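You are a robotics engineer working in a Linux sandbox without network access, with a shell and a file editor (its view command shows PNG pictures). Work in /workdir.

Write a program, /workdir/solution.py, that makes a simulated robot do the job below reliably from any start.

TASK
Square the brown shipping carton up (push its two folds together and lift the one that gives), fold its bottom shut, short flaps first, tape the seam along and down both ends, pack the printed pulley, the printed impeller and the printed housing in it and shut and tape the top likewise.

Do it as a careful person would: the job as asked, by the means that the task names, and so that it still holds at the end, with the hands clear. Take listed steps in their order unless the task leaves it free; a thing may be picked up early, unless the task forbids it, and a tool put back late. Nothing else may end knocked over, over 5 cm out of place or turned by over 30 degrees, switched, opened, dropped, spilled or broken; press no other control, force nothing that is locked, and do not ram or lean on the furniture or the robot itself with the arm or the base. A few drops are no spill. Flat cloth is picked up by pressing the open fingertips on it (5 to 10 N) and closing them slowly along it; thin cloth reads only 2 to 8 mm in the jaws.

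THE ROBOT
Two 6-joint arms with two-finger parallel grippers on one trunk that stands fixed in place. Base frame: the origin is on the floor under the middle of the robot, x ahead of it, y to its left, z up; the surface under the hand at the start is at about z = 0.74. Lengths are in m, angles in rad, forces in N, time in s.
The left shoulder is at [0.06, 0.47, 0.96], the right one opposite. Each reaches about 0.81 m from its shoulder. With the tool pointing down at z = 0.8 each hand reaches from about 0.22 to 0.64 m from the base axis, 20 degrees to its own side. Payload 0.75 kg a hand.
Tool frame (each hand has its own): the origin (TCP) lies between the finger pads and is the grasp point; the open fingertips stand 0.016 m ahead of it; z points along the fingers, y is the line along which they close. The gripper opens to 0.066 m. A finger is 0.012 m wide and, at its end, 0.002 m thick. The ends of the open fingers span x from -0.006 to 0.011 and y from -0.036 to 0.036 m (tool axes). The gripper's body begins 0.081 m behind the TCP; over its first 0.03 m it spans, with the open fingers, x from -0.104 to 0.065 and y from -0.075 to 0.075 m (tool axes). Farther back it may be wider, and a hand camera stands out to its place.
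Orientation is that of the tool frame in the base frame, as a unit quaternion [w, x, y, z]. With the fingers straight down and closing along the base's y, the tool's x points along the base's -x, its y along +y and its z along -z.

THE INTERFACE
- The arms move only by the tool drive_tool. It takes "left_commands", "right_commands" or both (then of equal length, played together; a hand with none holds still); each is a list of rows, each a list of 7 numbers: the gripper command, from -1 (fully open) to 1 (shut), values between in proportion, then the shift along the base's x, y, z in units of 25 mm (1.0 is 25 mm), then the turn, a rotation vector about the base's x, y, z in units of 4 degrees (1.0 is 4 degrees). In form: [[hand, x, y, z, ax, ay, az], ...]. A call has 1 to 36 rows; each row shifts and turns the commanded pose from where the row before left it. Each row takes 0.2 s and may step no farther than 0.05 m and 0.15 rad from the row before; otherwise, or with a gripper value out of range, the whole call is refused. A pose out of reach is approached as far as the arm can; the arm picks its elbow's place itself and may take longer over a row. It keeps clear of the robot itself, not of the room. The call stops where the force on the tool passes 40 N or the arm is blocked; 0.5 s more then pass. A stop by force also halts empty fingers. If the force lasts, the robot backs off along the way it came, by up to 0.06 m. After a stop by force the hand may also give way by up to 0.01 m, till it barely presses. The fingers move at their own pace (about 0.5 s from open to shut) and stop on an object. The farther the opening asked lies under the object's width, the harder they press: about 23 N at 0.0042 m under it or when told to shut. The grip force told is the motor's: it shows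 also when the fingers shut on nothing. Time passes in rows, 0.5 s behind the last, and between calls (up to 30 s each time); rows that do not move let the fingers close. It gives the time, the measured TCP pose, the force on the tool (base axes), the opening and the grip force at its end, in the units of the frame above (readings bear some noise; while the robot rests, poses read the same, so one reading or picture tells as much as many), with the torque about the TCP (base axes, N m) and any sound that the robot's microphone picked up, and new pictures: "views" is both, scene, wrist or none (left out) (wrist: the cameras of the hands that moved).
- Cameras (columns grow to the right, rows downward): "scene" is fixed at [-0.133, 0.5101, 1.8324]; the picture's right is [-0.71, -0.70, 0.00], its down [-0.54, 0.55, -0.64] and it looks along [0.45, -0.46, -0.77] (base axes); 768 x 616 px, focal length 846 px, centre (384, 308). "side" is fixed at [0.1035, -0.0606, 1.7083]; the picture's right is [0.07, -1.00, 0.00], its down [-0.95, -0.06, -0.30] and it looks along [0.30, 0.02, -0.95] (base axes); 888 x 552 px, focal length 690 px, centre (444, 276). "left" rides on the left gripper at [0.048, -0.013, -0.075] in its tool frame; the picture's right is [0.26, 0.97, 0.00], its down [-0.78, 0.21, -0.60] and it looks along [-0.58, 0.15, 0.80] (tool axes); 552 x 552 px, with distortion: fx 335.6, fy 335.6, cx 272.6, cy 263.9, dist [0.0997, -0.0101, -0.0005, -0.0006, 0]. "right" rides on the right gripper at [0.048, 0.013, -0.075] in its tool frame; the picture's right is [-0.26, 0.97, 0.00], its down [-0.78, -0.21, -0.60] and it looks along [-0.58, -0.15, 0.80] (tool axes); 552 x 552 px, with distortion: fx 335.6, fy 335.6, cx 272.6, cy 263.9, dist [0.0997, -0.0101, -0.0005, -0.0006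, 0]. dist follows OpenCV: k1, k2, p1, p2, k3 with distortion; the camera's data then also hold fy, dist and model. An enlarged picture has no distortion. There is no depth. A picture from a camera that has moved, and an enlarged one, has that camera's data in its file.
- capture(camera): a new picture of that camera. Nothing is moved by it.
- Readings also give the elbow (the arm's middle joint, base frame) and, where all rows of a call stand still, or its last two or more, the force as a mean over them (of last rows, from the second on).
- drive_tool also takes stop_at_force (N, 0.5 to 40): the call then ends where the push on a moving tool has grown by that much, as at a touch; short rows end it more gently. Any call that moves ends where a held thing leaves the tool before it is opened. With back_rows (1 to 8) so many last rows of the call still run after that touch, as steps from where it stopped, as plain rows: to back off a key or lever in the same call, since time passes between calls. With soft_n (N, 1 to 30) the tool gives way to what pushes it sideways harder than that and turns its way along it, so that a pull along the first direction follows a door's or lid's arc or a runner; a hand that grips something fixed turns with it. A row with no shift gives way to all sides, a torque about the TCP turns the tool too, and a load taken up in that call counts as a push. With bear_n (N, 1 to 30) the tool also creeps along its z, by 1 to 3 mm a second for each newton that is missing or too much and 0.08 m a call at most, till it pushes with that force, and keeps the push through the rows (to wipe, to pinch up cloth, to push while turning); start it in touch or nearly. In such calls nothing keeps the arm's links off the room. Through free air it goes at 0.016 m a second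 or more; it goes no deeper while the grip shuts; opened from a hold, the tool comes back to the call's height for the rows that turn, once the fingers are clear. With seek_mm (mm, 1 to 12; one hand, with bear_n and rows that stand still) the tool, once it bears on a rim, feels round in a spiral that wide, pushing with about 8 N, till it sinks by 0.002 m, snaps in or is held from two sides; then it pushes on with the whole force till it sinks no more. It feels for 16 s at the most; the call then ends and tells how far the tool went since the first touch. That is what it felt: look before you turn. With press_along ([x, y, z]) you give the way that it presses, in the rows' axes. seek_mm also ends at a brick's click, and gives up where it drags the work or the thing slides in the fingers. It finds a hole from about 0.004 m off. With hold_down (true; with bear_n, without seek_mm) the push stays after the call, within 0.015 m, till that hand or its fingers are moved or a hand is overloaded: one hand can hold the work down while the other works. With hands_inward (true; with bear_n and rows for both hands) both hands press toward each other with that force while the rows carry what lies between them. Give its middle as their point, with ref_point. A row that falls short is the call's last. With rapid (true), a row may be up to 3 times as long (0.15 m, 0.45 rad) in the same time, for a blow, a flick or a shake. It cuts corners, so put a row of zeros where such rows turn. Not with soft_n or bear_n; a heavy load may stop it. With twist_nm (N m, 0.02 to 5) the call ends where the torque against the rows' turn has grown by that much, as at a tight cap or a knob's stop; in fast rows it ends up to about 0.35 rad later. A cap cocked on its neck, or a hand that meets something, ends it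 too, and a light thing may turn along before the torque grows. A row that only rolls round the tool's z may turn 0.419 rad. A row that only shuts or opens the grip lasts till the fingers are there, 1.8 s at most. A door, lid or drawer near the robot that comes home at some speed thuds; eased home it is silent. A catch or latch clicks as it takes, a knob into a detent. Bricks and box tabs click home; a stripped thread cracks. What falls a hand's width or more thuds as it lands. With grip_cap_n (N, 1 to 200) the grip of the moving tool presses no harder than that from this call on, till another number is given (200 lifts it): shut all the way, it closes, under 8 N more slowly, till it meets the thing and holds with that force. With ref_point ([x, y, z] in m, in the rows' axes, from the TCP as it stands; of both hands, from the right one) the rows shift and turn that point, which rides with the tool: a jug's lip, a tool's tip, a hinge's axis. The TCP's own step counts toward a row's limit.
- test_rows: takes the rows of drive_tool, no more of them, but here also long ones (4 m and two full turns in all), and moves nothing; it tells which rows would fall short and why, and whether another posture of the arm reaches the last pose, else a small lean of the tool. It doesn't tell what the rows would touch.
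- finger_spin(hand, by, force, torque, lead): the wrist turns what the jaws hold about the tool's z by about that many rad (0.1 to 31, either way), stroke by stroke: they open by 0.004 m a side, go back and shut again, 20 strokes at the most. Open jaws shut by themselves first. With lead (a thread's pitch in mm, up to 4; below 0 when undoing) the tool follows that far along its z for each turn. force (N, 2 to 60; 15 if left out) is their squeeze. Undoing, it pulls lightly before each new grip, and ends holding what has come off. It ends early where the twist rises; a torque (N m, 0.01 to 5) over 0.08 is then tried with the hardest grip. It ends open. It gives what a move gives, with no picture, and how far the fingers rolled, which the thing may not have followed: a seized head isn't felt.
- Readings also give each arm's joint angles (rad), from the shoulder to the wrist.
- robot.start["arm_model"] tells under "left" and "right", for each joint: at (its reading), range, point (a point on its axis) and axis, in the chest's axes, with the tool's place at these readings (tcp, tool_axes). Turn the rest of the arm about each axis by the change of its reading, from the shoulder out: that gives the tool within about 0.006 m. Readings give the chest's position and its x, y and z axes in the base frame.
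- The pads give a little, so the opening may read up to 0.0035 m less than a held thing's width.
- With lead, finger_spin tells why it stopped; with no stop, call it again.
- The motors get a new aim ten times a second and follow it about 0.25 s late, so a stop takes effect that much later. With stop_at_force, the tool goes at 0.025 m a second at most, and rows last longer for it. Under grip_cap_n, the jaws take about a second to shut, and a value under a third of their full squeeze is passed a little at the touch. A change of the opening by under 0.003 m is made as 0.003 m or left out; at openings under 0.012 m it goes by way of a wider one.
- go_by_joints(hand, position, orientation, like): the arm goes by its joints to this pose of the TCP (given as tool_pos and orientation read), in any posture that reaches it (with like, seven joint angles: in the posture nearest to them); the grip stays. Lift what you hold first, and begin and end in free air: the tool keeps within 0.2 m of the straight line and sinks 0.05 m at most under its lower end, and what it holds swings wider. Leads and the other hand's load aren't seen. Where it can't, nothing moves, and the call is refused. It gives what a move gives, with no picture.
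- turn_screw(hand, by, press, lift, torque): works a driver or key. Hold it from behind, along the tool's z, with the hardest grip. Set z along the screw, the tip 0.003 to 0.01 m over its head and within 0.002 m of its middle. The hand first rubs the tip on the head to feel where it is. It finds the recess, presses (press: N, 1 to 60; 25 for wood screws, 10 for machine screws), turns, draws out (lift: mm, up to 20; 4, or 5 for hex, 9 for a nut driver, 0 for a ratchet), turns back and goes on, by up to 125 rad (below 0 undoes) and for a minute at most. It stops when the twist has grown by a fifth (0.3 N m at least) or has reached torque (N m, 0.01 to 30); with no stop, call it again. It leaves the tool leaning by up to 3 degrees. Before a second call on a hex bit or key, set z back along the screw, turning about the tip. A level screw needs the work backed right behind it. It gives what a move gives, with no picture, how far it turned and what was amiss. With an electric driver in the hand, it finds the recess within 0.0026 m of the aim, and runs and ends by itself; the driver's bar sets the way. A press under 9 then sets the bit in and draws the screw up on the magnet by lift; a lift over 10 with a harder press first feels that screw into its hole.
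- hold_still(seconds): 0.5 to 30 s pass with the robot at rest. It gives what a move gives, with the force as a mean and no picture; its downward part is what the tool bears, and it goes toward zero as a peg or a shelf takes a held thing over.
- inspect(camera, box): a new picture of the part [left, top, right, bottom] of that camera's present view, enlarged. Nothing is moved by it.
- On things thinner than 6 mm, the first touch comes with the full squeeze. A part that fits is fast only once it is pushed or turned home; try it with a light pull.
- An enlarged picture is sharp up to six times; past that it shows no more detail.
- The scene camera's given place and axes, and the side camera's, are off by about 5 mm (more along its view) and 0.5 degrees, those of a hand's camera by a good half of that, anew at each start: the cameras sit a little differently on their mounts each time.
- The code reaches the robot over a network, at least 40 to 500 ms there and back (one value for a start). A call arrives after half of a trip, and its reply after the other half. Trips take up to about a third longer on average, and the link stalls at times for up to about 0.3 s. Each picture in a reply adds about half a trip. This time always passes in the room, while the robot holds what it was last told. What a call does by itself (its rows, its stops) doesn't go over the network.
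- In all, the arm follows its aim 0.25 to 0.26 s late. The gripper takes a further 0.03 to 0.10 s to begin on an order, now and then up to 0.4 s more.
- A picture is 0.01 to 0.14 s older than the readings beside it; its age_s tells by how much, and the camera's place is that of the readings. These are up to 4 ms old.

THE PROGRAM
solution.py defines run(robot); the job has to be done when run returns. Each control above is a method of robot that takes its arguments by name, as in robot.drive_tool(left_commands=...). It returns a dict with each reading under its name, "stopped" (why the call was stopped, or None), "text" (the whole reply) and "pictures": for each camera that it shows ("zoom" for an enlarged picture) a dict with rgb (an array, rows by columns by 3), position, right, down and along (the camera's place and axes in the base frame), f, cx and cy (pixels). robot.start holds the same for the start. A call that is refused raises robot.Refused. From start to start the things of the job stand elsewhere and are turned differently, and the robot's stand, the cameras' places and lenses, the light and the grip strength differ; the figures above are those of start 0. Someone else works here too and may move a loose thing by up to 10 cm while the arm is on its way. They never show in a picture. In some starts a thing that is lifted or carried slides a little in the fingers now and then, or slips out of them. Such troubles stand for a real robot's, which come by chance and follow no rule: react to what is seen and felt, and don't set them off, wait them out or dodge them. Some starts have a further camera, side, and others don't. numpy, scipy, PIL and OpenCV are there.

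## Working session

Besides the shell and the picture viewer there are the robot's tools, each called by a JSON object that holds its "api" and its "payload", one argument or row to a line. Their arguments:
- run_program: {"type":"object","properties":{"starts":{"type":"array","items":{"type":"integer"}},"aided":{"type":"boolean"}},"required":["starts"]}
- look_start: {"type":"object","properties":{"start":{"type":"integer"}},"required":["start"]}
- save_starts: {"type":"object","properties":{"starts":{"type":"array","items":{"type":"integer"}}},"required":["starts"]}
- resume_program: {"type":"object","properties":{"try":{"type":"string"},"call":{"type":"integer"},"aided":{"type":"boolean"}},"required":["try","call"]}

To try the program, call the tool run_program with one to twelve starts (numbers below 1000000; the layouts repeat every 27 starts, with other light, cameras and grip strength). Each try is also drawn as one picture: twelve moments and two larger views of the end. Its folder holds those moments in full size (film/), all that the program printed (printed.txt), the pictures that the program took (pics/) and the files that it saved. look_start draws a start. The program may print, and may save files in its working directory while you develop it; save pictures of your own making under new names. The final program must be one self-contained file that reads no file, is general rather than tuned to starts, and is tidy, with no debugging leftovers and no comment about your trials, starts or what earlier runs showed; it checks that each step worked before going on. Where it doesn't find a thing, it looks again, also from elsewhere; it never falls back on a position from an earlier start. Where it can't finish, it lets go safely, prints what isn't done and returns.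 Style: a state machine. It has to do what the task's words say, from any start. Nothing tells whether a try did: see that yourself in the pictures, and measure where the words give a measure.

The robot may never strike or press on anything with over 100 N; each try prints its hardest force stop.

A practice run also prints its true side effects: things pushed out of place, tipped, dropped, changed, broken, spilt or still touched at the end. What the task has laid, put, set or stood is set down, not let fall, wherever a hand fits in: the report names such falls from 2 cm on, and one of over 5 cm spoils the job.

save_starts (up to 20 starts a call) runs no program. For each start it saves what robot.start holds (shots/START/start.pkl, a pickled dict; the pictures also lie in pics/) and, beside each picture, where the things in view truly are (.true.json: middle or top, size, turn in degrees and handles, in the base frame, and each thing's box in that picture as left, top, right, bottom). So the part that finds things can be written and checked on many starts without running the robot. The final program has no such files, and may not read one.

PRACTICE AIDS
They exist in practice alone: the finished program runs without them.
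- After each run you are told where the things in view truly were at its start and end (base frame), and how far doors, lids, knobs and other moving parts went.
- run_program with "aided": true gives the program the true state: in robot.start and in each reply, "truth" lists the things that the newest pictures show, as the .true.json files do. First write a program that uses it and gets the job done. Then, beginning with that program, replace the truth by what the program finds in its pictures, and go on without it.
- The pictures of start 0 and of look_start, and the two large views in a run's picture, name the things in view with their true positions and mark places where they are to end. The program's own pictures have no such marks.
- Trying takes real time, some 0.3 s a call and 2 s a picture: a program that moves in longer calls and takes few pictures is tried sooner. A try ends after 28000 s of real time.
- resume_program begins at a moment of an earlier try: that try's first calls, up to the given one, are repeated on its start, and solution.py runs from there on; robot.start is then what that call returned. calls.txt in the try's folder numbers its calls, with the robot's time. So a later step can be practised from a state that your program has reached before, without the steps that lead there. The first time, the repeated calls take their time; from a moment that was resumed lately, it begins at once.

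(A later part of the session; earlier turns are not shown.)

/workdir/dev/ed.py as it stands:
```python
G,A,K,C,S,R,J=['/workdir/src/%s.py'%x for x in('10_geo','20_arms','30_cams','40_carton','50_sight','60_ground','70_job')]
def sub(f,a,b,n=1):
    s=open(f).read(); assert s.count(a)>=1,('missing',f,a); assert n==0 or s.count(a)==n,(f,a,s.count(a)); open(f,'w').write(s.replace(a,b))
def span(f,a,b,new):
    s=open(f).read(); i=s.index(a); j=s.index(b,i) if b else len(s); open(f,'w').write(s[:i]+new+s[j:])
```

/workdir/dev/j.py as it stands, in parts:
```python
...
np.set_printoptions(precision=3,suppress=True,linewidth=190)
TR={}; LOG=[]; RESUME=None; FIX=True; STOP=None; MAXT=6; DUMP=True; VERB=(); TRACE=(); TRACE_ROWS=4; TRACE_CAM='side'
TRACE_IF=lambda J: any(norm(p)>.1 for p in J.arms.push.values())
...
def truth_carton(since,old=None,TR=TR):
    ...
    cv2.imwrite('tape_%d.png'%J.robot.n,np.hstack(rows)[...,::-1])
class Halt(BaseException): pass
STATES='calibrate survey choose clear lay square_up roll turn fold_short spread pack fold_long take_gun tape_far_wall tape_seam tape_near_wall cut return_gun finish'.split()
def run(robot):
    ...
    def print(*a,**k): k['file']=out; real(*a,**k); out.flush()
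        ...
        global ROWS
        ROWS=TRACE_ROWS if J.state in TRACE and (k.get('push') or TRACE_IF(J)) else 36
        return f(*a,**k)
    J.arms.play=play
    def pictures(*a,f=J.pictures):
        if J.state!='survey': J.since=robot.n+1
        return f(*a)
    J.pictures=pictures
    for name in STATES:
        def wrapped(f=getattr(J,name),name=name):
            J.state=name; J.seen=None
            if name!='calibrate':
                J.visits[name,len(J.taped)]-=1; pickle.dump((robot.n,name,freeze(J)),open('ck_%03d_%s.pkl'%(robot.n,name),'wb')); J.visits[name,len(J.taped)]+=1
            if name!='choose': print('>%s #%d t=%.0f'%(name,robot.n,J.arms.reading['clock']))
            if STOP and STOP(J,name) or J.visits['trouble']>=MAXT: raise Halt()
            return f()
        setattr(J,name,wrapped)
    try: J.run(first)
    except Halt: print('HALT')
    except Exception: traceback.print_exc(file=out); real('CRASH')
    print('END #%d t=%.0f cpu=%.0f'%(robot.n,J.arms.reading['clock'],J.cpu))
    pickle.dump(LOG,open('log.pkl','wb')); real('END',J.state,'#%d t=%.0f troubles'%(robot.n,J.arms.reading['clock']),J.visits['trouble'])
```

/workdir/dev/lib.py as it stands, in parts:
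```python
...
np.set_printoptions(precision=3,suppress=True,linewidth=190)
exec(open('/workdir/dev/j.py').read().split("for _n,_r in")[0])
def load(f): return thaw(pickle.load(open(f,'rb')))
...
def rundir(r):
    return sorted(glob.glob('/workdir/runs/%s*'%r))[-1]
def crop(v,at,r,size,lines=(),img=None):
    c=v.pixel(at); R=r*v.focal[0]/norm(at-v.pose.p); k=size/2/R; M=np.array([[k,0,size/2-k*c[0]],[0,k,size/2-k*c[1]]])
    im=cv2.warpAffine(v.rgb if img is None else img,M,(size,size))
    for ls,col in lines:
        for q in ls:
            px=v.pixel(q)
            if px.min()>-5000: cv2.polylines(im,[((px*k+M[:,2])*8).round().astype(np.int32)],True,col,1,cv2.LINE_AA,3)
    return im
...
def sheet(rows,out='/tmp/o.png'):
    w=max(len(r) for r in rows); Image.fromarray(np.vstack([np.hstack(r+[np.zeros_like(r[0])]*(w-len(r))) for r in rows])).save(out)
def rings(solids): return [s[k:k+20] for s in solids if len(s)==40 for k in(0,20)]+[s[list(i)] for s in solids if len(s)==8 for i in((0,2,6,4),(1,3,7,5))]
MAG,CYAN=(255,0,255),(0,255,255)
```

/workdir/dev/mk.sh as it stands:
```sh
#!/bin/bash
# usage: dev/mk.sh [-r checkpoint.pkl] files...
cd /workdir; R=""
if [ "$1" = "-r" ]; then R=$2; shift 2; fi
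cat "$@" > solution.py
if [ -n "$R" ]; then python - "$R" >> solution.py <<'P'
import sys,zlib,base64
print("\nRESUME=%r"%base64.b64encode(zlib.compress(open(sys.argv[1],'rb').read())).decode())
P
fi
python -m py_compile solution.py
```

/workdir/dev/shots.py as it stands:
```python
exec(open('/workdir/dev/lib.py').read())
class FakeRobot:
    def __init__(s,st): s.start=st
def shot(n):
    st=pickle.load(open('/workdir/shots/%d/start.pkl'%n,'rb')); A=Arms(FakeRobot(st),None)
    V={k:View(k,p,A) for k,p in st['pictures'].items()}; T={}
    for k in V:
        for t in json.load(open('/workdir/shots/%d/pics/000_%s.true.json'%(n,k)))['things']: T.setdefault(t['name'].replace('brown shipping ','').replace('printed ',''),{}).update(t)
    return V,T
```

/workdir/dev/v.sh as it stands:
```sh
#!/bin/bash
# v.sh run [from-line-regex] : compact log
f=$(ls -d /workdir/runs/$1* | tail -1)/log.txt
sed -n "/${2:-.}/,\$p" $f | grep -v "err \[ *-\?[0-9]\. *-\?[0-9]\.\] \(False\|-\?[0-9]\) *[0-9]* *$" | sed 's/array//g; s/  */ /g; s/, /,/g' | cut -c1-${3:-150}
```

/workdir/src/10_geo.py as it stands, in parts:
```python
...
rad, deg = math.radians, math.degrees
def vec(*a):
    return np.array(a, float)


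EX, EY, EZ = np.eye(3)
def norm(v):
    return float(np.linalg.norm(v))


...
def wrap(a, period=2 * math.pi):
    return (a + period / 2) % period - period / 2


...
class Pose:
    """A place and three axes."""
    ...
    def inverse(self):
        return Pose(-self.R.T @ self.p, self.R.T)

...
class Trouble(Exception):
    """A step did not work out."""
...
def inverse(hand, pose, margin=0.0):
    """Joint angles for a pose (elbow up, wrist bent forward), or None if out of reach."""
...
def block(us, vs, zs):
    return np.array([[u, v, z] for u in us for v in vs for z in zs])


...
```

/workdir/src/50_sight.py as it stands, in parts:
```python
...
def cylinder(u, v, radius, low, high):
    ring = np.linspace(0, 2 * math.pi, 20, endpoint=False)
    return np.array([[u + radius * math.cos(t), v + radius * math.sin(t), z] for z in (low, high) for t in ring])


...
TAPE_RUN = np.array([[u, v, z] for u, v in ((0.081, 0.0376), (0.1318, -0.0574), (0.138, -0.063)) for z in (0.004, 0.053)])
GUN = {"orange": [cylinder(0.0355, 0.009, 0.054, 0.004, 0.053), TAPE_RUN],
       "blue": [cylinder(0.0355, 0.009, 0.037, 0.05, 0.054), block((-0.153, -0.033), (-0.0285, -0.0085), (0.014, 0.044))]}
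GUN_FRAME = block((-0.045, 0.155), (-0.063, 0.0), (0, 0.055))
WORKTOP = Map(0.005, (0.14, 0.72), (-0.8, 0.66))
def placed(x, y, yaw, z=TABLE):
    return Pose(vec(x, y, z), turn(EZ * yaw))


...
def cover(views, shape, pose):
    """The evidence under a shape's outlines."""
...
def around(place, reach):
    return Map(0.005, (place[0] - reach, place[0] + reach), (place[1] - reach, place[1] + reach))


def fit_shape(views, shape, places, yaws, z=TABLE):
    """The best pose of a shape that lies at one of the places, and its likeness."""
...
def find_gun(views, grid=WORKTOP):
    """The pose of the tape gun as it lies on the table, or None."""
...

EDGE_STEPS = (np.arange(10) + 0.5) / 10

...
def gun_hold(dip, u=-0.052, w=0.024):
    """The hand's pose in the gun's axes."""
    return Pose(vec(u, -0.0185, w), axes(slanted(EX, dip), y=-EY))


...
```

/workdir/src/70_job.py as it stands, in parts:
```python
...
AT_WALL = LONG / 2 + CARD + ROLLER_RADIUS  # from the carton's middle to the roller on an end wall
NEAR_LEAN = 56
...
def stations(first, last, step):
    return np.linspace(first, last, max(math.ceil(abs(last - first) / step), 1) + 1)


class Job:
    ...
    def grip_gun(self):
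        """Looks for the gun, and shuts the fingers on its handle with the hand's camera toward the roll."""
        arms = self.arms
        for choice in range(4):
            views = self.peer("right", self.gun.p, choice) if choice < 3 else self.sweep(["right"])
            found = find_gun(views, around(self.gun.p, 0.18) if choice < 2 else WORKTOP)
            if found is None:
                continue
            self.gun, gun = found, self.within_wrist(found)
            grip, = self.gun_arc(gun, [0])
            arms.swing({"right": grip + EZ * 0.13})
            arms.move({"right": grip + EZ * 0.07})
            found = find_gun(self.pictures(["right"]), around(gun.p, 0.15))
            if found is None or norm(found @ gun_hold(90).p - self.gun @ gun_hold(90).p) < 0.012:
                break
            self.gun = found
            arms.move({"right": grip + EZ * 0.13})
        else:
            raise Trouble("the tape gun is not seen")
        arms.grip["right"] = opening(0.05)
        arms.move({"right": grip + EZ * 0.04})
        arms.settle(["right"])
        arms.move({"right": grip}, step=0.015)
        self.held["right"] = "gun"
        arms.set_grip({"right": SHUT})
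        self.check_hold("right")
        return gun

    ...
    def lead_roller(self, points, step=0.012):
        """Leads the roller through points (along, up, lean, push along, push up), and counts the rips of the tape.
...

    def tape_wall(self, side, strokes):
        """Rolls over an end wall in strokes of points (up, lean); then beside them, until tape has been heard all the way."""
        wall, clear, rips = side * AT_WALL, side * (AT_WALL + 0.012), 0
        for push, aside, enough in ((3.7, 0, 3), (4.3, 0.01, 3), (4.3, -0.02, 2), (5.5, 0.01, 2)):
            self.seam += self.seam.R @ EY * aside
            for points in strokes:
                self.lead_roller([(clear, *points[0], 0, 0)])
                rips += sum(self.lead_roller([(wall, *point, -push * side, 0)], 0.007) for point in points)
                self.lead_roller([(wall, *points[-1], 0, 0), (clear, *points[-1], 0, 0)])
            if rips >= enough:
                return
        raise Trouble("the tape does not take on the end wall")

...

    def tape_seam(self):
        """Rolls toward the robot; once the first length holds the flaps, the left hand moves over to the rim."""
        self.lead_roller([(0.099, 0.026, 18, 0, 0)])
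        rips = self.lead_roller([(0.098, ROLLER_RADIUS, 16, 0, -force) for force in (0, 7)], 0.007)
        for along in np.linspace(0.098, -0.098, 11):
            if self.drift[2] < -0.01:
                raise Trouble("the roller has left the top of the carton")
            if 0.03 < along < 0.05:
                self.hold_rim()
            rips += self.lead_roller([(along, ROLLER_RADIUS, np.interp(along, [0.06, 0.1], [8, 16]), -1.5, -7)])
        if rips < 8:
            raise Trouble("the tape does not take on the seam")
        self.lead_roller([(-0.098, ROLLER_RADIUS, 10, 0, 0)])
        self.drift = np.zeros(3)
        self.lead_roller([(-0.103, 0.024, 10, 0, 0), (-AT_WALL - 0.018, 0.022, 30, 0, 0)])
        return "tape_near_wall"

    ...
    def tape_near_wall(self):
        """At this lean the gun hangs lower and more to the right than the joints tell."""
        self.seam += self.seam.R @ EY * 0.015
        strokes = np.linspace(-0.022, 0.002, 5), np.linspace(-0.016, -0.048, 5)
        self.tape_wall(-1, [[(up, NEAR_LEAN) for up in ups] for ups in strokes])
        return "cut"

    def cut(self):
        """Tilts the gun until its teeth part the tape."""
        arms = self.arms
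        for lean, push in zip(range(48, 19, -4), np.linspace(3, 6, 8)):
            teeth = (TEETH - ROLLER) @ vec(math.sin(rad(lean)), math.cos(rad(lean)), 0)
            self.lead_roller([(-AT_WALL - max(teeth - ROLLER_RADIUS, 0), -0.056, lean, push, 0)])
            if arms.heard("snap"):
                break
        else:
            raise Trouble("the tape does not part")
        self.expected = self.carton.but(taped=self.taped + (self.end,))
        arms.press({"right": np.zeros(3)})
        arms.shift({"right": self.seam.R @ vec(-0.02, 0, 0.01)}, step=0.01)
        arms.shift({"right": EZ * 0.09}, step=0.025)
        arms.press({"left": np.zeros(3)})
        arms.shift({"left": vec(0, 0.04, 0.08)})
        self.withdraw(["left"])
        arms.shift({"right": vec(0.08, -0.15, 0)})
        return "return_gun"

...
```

```bash
cd /workdir; dev/v.sh 063 . 200
```

```text
>roll #403 t=704
 find #422 TOP(394,69) y-180 sq87 f[1,0,-1,-1] | true TOP(391,74) y-180 sq88 f[1,0,-1,0] d8 
>spread #422 t=745
 find #438 TOP(394,69) y-181 sq88 f[-45,0,-47,0] | true TOP(391,74) y-180 sq88 f[-46,0,-47,0] d8 
>pack #438 t=777
 find #469 TOP(394,68) y-181 sq88 f[-44,0,-46,-1] | true TOP(391,74) y-180 sq88 f[-46,0,-47,0] d9 
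>pack #469 t=827
 find #496 TOP(394,68) y-181 sq88 f[-45,0,-47,-1] | true TOP(391,74) y-180 sq88 f[-46,0,-47,0] d9 
>pack #496 t=875
 housing #501 [352. 339.] err [ 9. -6.] 0 ('MISSEEN',[0.343,0.345,0.757])
 housing #523 [419. 35.] err [ 4. -5.] 0.0 6 
 find #528 TOP(395,69) y-181 sq88 f[-44,0,-48,0] | true TOP(391,73) y-180 sq88 f[-46,0,-46,0] d9 
>turn #528 t=930
 find #542 TOP(394,2) y-270 sq88 f[-43,-1,-47,0] | true TOP(390,8) y91 sq88 f[-46,0,-46,0] d7 
>fold_short #542 t=960
 find #558 TOP(398,3) y-270 sq88 f[-43,88,-48,90] | true TOP(394,8) y90 sq88 f[-45,90,-46,92] d7 
>turn #558 t=999
 find #572 TOP(388,-42) y-359 sq88 f[-44,88,-32,90] | true TOP(385,-37) y1 sq88 f[-45,90,-32,91] d7 
>fold_long #572 t=1031
 fit #592 TOP(385,-43) y-359 sq88 f[88,90,90,90] | true TOP(383,-38) y1 sq88 f[90,90,90,91] d7 
>take_gun #592 t=1080
 gun #596 (([ 439.,-487.]),6.9) | true ([0.44,-0.483,0.769],8.0,0)
 gun #601 (([ 481.,-508.]),91.1) | true ([0.44,-0.483,0.769],8.0,0)
 gun #606 (([ 439.,-486.]),6.9) | true ([0.44,-0.483,0.769],8.0,0)
 gun #611 (([ 480.,-508.]),90.0) | true ([0.44,-0.483,0.769],8.0,0)
 gun #616 (([ 438.,-487.]),6.9) | true ([0.44,-0.483,0.769],8.0,0)
 gun #621 (([ 481.,-508.]),91.1) | true ([0.44,-0.483,0.769],8.0,0)
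 gun #632 (([ 438.,-487.]),6.9) | true False
 gun #637 (([ 480.,-508.]),90.0) | true ([0.44,-0.483,0.769],8.0,0)
take_gun: the tape gun is not seen
>return_gun #648 t=1187
 gun #652 (([ 439.,-485.]),6.9) | true ([0.44,-0.483,0.769],8.0,0)
 gun #657 (([ 435.,-490.]),0.0) | true ([0.44,-0.483,0.769],8.0,0)
 gun #672 (([ 423.,-486.]),6.9) | true ([0.424,-0.483,0.769],8.0,0)
 find #677 TOP(374,-36) y-361 sq86 f[54,90,50,90] | true TOP(371,-31) y0 sq88 f[53,90,52,91] d8 
>fold_long #677 t=1240
 fit #699 TOP(373,-35) y-361 sq88 f[89,90,90,90] | true TOP(371,-31) y0 sq87 f[90,90,90,91] d6 
>take_gun #699 t=1281
 gun #703 (([ 423.,-486.]),6.9) | true ([0.424,-0.483,0.769],8.0,0)
 gun #708 (([ 463.,-508.]),88.9) | true ([0.424,-0.483,0.769],8.0,0)
 gun #713 (([ 424.,-486.]),6.9) | true ([0.424,-0.483,0.769],8.0,0)
 gun #718 (([ 465.,-508.]),91.1) | true ([0.424,-0.483,0.769],8.0,0)
 gun #723 (([ 423.,-487.]),6.9) | true ([0.424,-0.483,0.769],8.0,0)
 gun #728 (([ 420.,-490.]),1.1) | true ([0.424,-0.483,0.769],8.0,0)
 hold #738 dip 43.0 [-56.5 -18.5 21.5]
>tape_far_wall #739 t=1363
>tape_seam #749 t=1378
>tape_near_wall #771 t=1416
>cut #785 t=1437
>return_gun #795 t=1453
 gun #805 (([ 434.,-486.]),5.7) | true ([0.435,-0.482,0.769],8.0,0)
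 find #810 TOP(372,-34) y-361 sq88 f[90,90,90,90] | true TOP(369,-29) y-0 sq87 f[90,90,90,91] d7 
>finish #810 t=1485
finish: left hand out of reach,approached as far as the arm can
 find #831 TOP(372,-33) y-361 sq88 f[90,90,90,90] | true TOP(369,-29) y-0 sq87 f[90,90,90,91] d6 
>finish #831 t=1518
finish: left hand out of reach,approached as far as the arm can
HALT
END #847 t=1544 cpu=190
```

View /workdir/runs/063_start123/film.png

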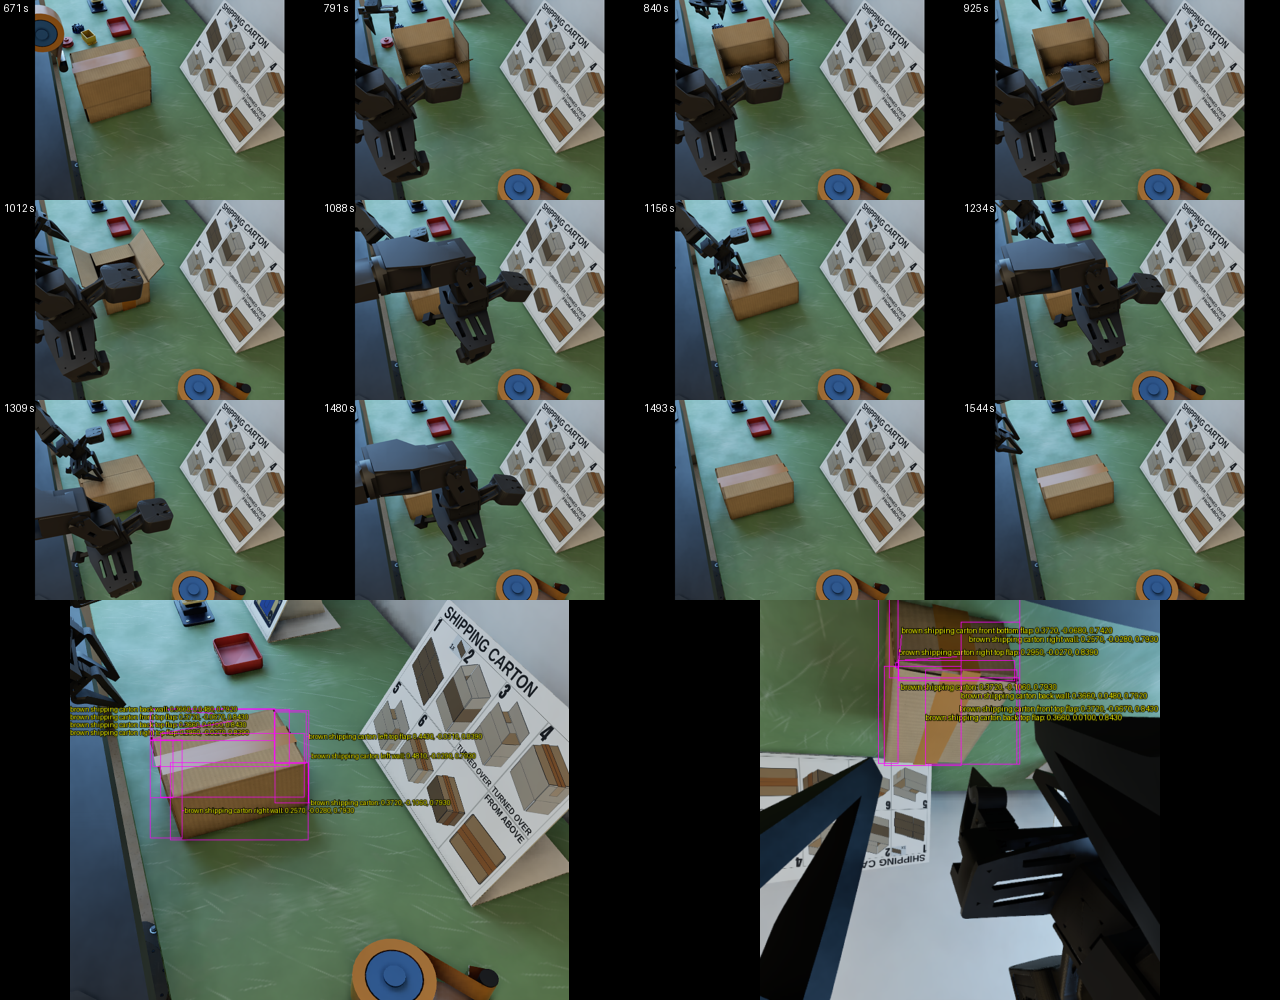

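```bash
cd /workdir; export OMP_NUM_THREADS=1; cat > /tmp/t.py <<'E'
exec(open('/workdir/dev/lib.py').read())
rows=[]
for n in (601,):
    d=load('runs/063_start123/gun_%d.pkl'%n); r=d['result']; t=load('runs/063_start123/gun_596.pkl')['result']
    rows.append([crop(v,t.p,.25,400,[(rings([p@s for c in GUN for s in GUN[c]]),col) for p,col in((t,CYAN),(r,MAG))]) for v in d['views']])
    print([round(cover([v],GUN,p)) for p in (t,r) for v in d['views']])
sheet(rows)
L=pickle.load(open('runs/063_start123/log.pkl','rb'))
for s in('tape_far_wall','tape_seam','tape_near_wall','cut'): print(s,[l['r'].get('heard') for l in L if l['state']==s])
E
python /tmp/t.py
```

```text
[11163, 5888, 4250, 15697, 3354, 2284]
tape_far_wall [None, 'rip', None, 'snap, rip', 'rip', None, None, 'rip', None, None]
tape_seam [None, 'rip', 'rip', 'rip', None, None, None, None, None, None, None, None, 'rip', 'rip', 'rip', 'rip', 'rip', 'rip', 'rip', 'rip', None, None]
tape_near_wall [None, 'rip', None, None, 'rip', None, None, None, 'rip', None, 'rip', None, 'snap, rip', None]
cut ['rip', None, 'snap', None, None, None, None, None, None, None]
```

View /tmp/o.png

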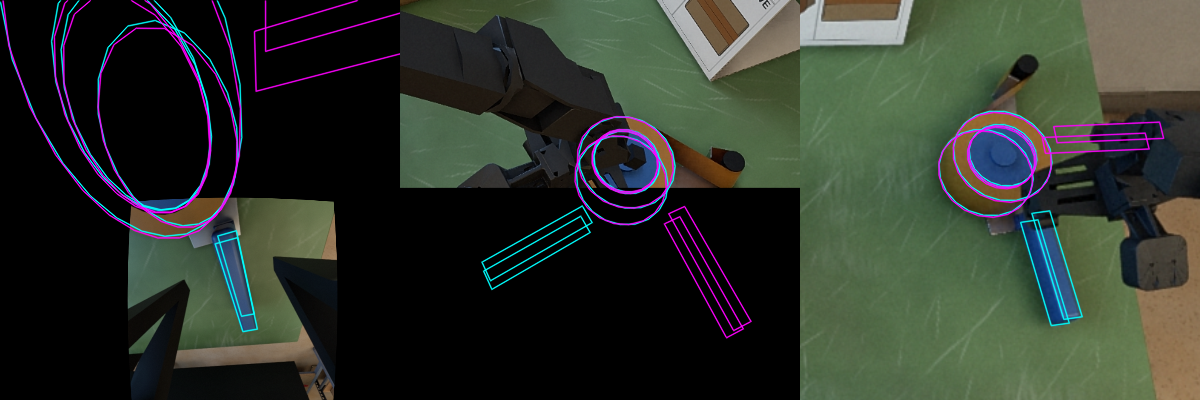

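```bash
cd /workdir; export OMP_NUM_THREADS=1; cat > /tmp/e.py <<'E'
exec(open('/workdir/dev/ed.py').read())
sub(S,'''GUN = {"orange": [cylinder(0.0355, 0.009, 0.054, 0.004, 0.053), TAPE_RUN],
       "blue": [cylinder(0.0355, 0.009, 0.037, 0.05, 0.054), block((-0.153, -0.033), (-0.0285, -0.0085), (0.014, 0.044))]}
''','''HANDLE = block((-0.153, -0.033), (-0.0285, -0.0085), (0.014, 0.044))
GUN = {"orange": [cylinder(0.0355, 0.009, 0.054, 0.004, 0.053), TAPE_RUN],
       "blue": [cylinder(0.0355, 0.009, 0.037, 0.05, 0.054), HANDLE]}
''')
sub(S,'''EDGE_STEPS = ''','''def handle_is_at(view, gun):
    """Whether a close view shows the gun's handle within a finger's width of its place."""
    shape = {"blue": [Pose(np.zeros(3), gun.R) @ HANDLE]}
    pose, mark = fit_shape([view, view], shape, [gun.p], [0])
    return mark > 0.4 and norm(pose.p - gun.p) < 0.013


EDGE_STEPS = ''')
sub(J,'''            found = find_gun(self.pictures(["right"]), around(gun.p, 0.15))
            if found is None or norm(found @ gun_hold(90).p - self.gun @ gun_hold(90).p) < 0.012:
                break
            self.gun = found
''','''            if handle_is_at(*self.pictures(["right"], False), found):
                break
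''')
span(J,"    def tape_wall(self","    def tape_seam",'''    def tape_wall(self, side, strokes, lengths):
        """Rolls over an end wall in the strokes (first and last height and lean) that strokes(reach) gives, until the
        last of them has drawn so many lengths of tape."""
        wall, clear = side * AT_WALL, side * (AT_WALL + 0.012)
        for push, reach, aside in ((3.7, 0, 0.01), (4.3, 0.007, -0.02), (4.3, 0.007, 0.01), (5.5, 0.012, 0)):
            for first, last in strokes(reach):
                points = np.linspace(first, last, len(stations(first[0], last[0], 0.008)))
                self.lead_roller([(clear, *first, 0, 0)])
                rips = sum(self.lead_roller([(wall, *point, -push * side, 0)], 0.007) for point in points)
                self.lead_roller([(wall, *last, 0, 0), (clear, *last, 0, 0)])
            if rips >= lengths:
                return
            if not rips:
                self.seam += self.seam.R @ EY * aside
        raise Trouble("the tape does not take on the end wall")

    def tape_far_wall(self):
        self.tape_wall(1, lambda reach: [((-0.044 - reach, 9), (-0.005 + reach, 15))], 3)
        self.lead_roller([(AT_WALL + 0.01, 0.026, 24, 0, 0)])
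        return "tape_seam"

''')
span(J,"        strokes = np.linspace(-0.022, 0.002, 5)",'        return "cut"','''        self.tape_wall(-1, lambda reach: [((-0.02, NEAR_LEAN), (0.002 + reach, NEAR_LEAN)),
                                          ((-0.016, NEAR_LEAN), (-0.039 - reach, NEAR_LEAN))], 2)
''')
sub(J,"-0.056, lean, push, 0)","-0.042, lean, push, 0)")
D='/workdir/dev/j.py'
sub(D,"class Halt(","""def roller_true(J):
    r=J.robot; n=r.n+1; r.capture(camera=J.fixed[-1]); T=truth_carton(n,J.true) or J.true; J.true=T; t=TR.get('blue tape gun')
    if not t or t['call']<n or T is None: return None
    h=np.array(t['handles'][0]); d=t['centre']-h; l=math.atan2(d[0],-d[2])-rad(11.25); u=vec(math.sin(l),0,-math.cos(l)); v=vec(math.cos(l),0,math.sin(l))
    p=h+.235*u-.0325*v+EY*d[1]*2.5; p[2]=t['foot_top_z'][0]+.012
    return np.round(placed(*T.pose.p[:2],wrap(T.yaw,math.pi),T.pose.p[2]+.053).inverse()@p*1e3).astype(int),round(deg(l))
class Halt(""")
sub(D,"    for name in STATES:\n","""    marks=[]
    def lead(points,*a,f=J.lead_roller,**k):
        r=f(points,*a,**k); p=points[-1]; on=abs(p[3])+abs(p[4])>2; H=str(J.arms.reading.get('heard'))
        if on:
            t=roller_true(J) if ROLL and (not marks or len(marks)%3==0) else None
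            marks.append(('%.0f'%(p[0 if J.state=='tape_seam' else 2 if J.state=='cut' else 1]*(1 if J.state=='cut' else 1e3))+'(%d,%d,%d l%d)'%(*t[0],t[1]) if t else '.')+'r'*('rip' in H)+'S'*('snap' in H))
        if marks and (not on or 'snap' in H): print('      ',J.state,' '.join(marks)); marks.clear()
        return r
    J.lead_roller=lead
    for name in STATES:
""")
sub(D,"TR={}; LOG=[];","ROLL=True; TR={}; LOG=[];")
sub(D,"print('END #%d t=%.0f cpu=%.0f'%(robot.n,J.arms.reading['clock'],J.cpu))","print('END #%d t=%.0f cpu=%.0f mem=%d'%(robot.n,J.arms.reading['clock'],J.cpu,__import__('resource').getrusage(0).ru_maxrss/1e3))")
E
python /tmp/e.py; cat > /tmp/t.py <<'E'
exec(open('/workdir/dev/lib.py').read())
for r,a,b in (('063',596,601),('063',606,611),('063',652,657),('063',703,708),('055',294,299),('050_start125',265,270)):
    t=load(rundir(r)+'/gun_%d.pkl'%a)['result']; v=load(rundir(r)+'/gun_%d.pkl'%b)['views'][0]
    if not hasattr(v,'robot'): v.robot=[]; v.edge=.2
    pose,mark=fit_shape([v,v],{"blue":[Pose(np.zeros(3),t.R)@HANDLE]},[t.p],[0])
    print(r,b,(pose.p-t.p)*1e3,round(mark,2),[handle_is_at(v,t+d) for d in (0*EX,EX*.025,-EX*.025,EY*.02,EY*.08)])
E
python /tmp/t.py; python dev/dry.py 6 | tail -3
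```

```text
063 601 [3.5 2.  0. ] 0.83 [True, True, False, False, False]
063 611 [8. 2. 0.] 0.77 [True, False, False, False, False]
063 657 [2.  0.5 0. ] 0.8 [True, False, False, False, False]
063 708 [3.5 1.5 0. ] 0.81 [True, True, False, False, False]
055 299 [4. 2. 0.] 0.78 [True, True, False, False, False]
050_start125 270 [ 1.5 -0.5  0. ] 0.89 [True, False, False, False, False]
  File "<string>", line 715, in grip_gun
TypeError: handle_is_at() missing 1 required positional argument: 'gun'
 t=335 mid 0.395 shelf 0.34 edge 0.24 depth 0.71 clear clear lay square_up roll fold_short turn fold_long take_gun
```

```bash
cd /workdir; export OMP_NUM_THREADS=1; cat > /tmp/e.py <<'E'
exec(open('/workdir/dev/ed.py').read())
span(S,"def handle_is_at","EDGE_STEPS = ",'''def handle_is_at(views, gun):
    """Whether close views show the gun's handle within a finger's width of its place."""
    pose, mark = fit_shape(views, {"blue": [Pose(np.zeros(3), gun.R) @ HANDLE]}, [gun.p], [0])
    return mark > 0.2 and norm(pose.p - gun.p) < 0.013


''')
sub(J,'handle_is_at(*self.pictures(["right"], False), found)','handle_is_at(self.pictures(["right"]), found)')
E
python /tmp/e.py; cat > /tmp/t.py <<'E'
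exec(open('/workdir/dev/lib.py').read())
for r,a,b in (('063',596,601),('063',606,611),('063',652,657),('063',703,708),('055',294,299),('050_start125',265,270)):
    t=load(rundir(r)+'/gun_%d.pkl'%a)['result']; V=load(rundir(r)+'/gun_%d.pkl'%b)['views']
    for v in V:
        if not hasattr(v,'robot'): v.robot=[]; v.edge=.2
    pose,mark=fit_shape(V,{"blue":[Pose(np.zeros(3),t.R)@HANDLE]},[t.p],[0])
    print(r,b,(pose.p-t.p)*1e3,round(mark,2),[handle_is_at(V,t+d) for d in (0*EX,EX*.025,-EX*.025,EY*.02,EY*.08)])
E
python /tmp/t.py; grep -n "find_gun" dev/dry.py | cut -c1-200
```

```text
063 601 [3.5 2.  0. ] 0.79 [True, False, False, False, False]
063 611 [3.5 1.5 0. ] 0.79 [True, False, False, False, False]
063 657 [2.  0.5 0. ] 0.78 [True, False, False, False, False]
063 708 [3.5 1.5 0. ] 0.78 [True, True, False, False, False]
055 299 [4. 2. 0.] 0.76 [True, True, False, False, False]
050_start125 270 [ 1.5 -0.5  0. ] 0.74 [True, False, False, False, False]
62:    global find_gun,find_part,find_flat_carton,Ground,fit_carton,fit_hold
64:    gun=placed(*g['centre'][:2],rad(g['yaw'])) if g else REAL['find_gun'](V) or placed(.45,-.5,0)
67:    find_gun=lambda *a: J.gun or gun
89:REAL={k:globals()[k] for k in('find_gun','Ground')}
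```

```bash
cd /workdir; export OMP_NUM_THREADS=1; sed -i 's/^    global find_gun,find_part/    global handle_is_at,find_gun,find_part/; s/^    find_gun=lambda \*a: J.gun or gun/&; handle_is_at=lambda *a: True/' dev/dry.py; python dev/dry.py 6 | tail -3; cat > dev/x.py <<'E'
FIX=False; MAXT=4
def STOP(J,name):
    return J.visits[name,len(J.taped)]>4 and name!='choose'
E
dev/mk.sh src/*.py dev/j.py dev/x.py
```

```text
-- 6 The carton is packed and taped shut.
extra lean {-20: 5, -13: 5, -5: 5, -16: 5, -24: 5, -31: 5, -39: 5, -42: 5} t=892 mid 0.395 shelf 0.34 edge 0.24 depth 0.71 clear clear lay .. pack pack pack ..
   tape_seam2 {'q5': 0.259}
```

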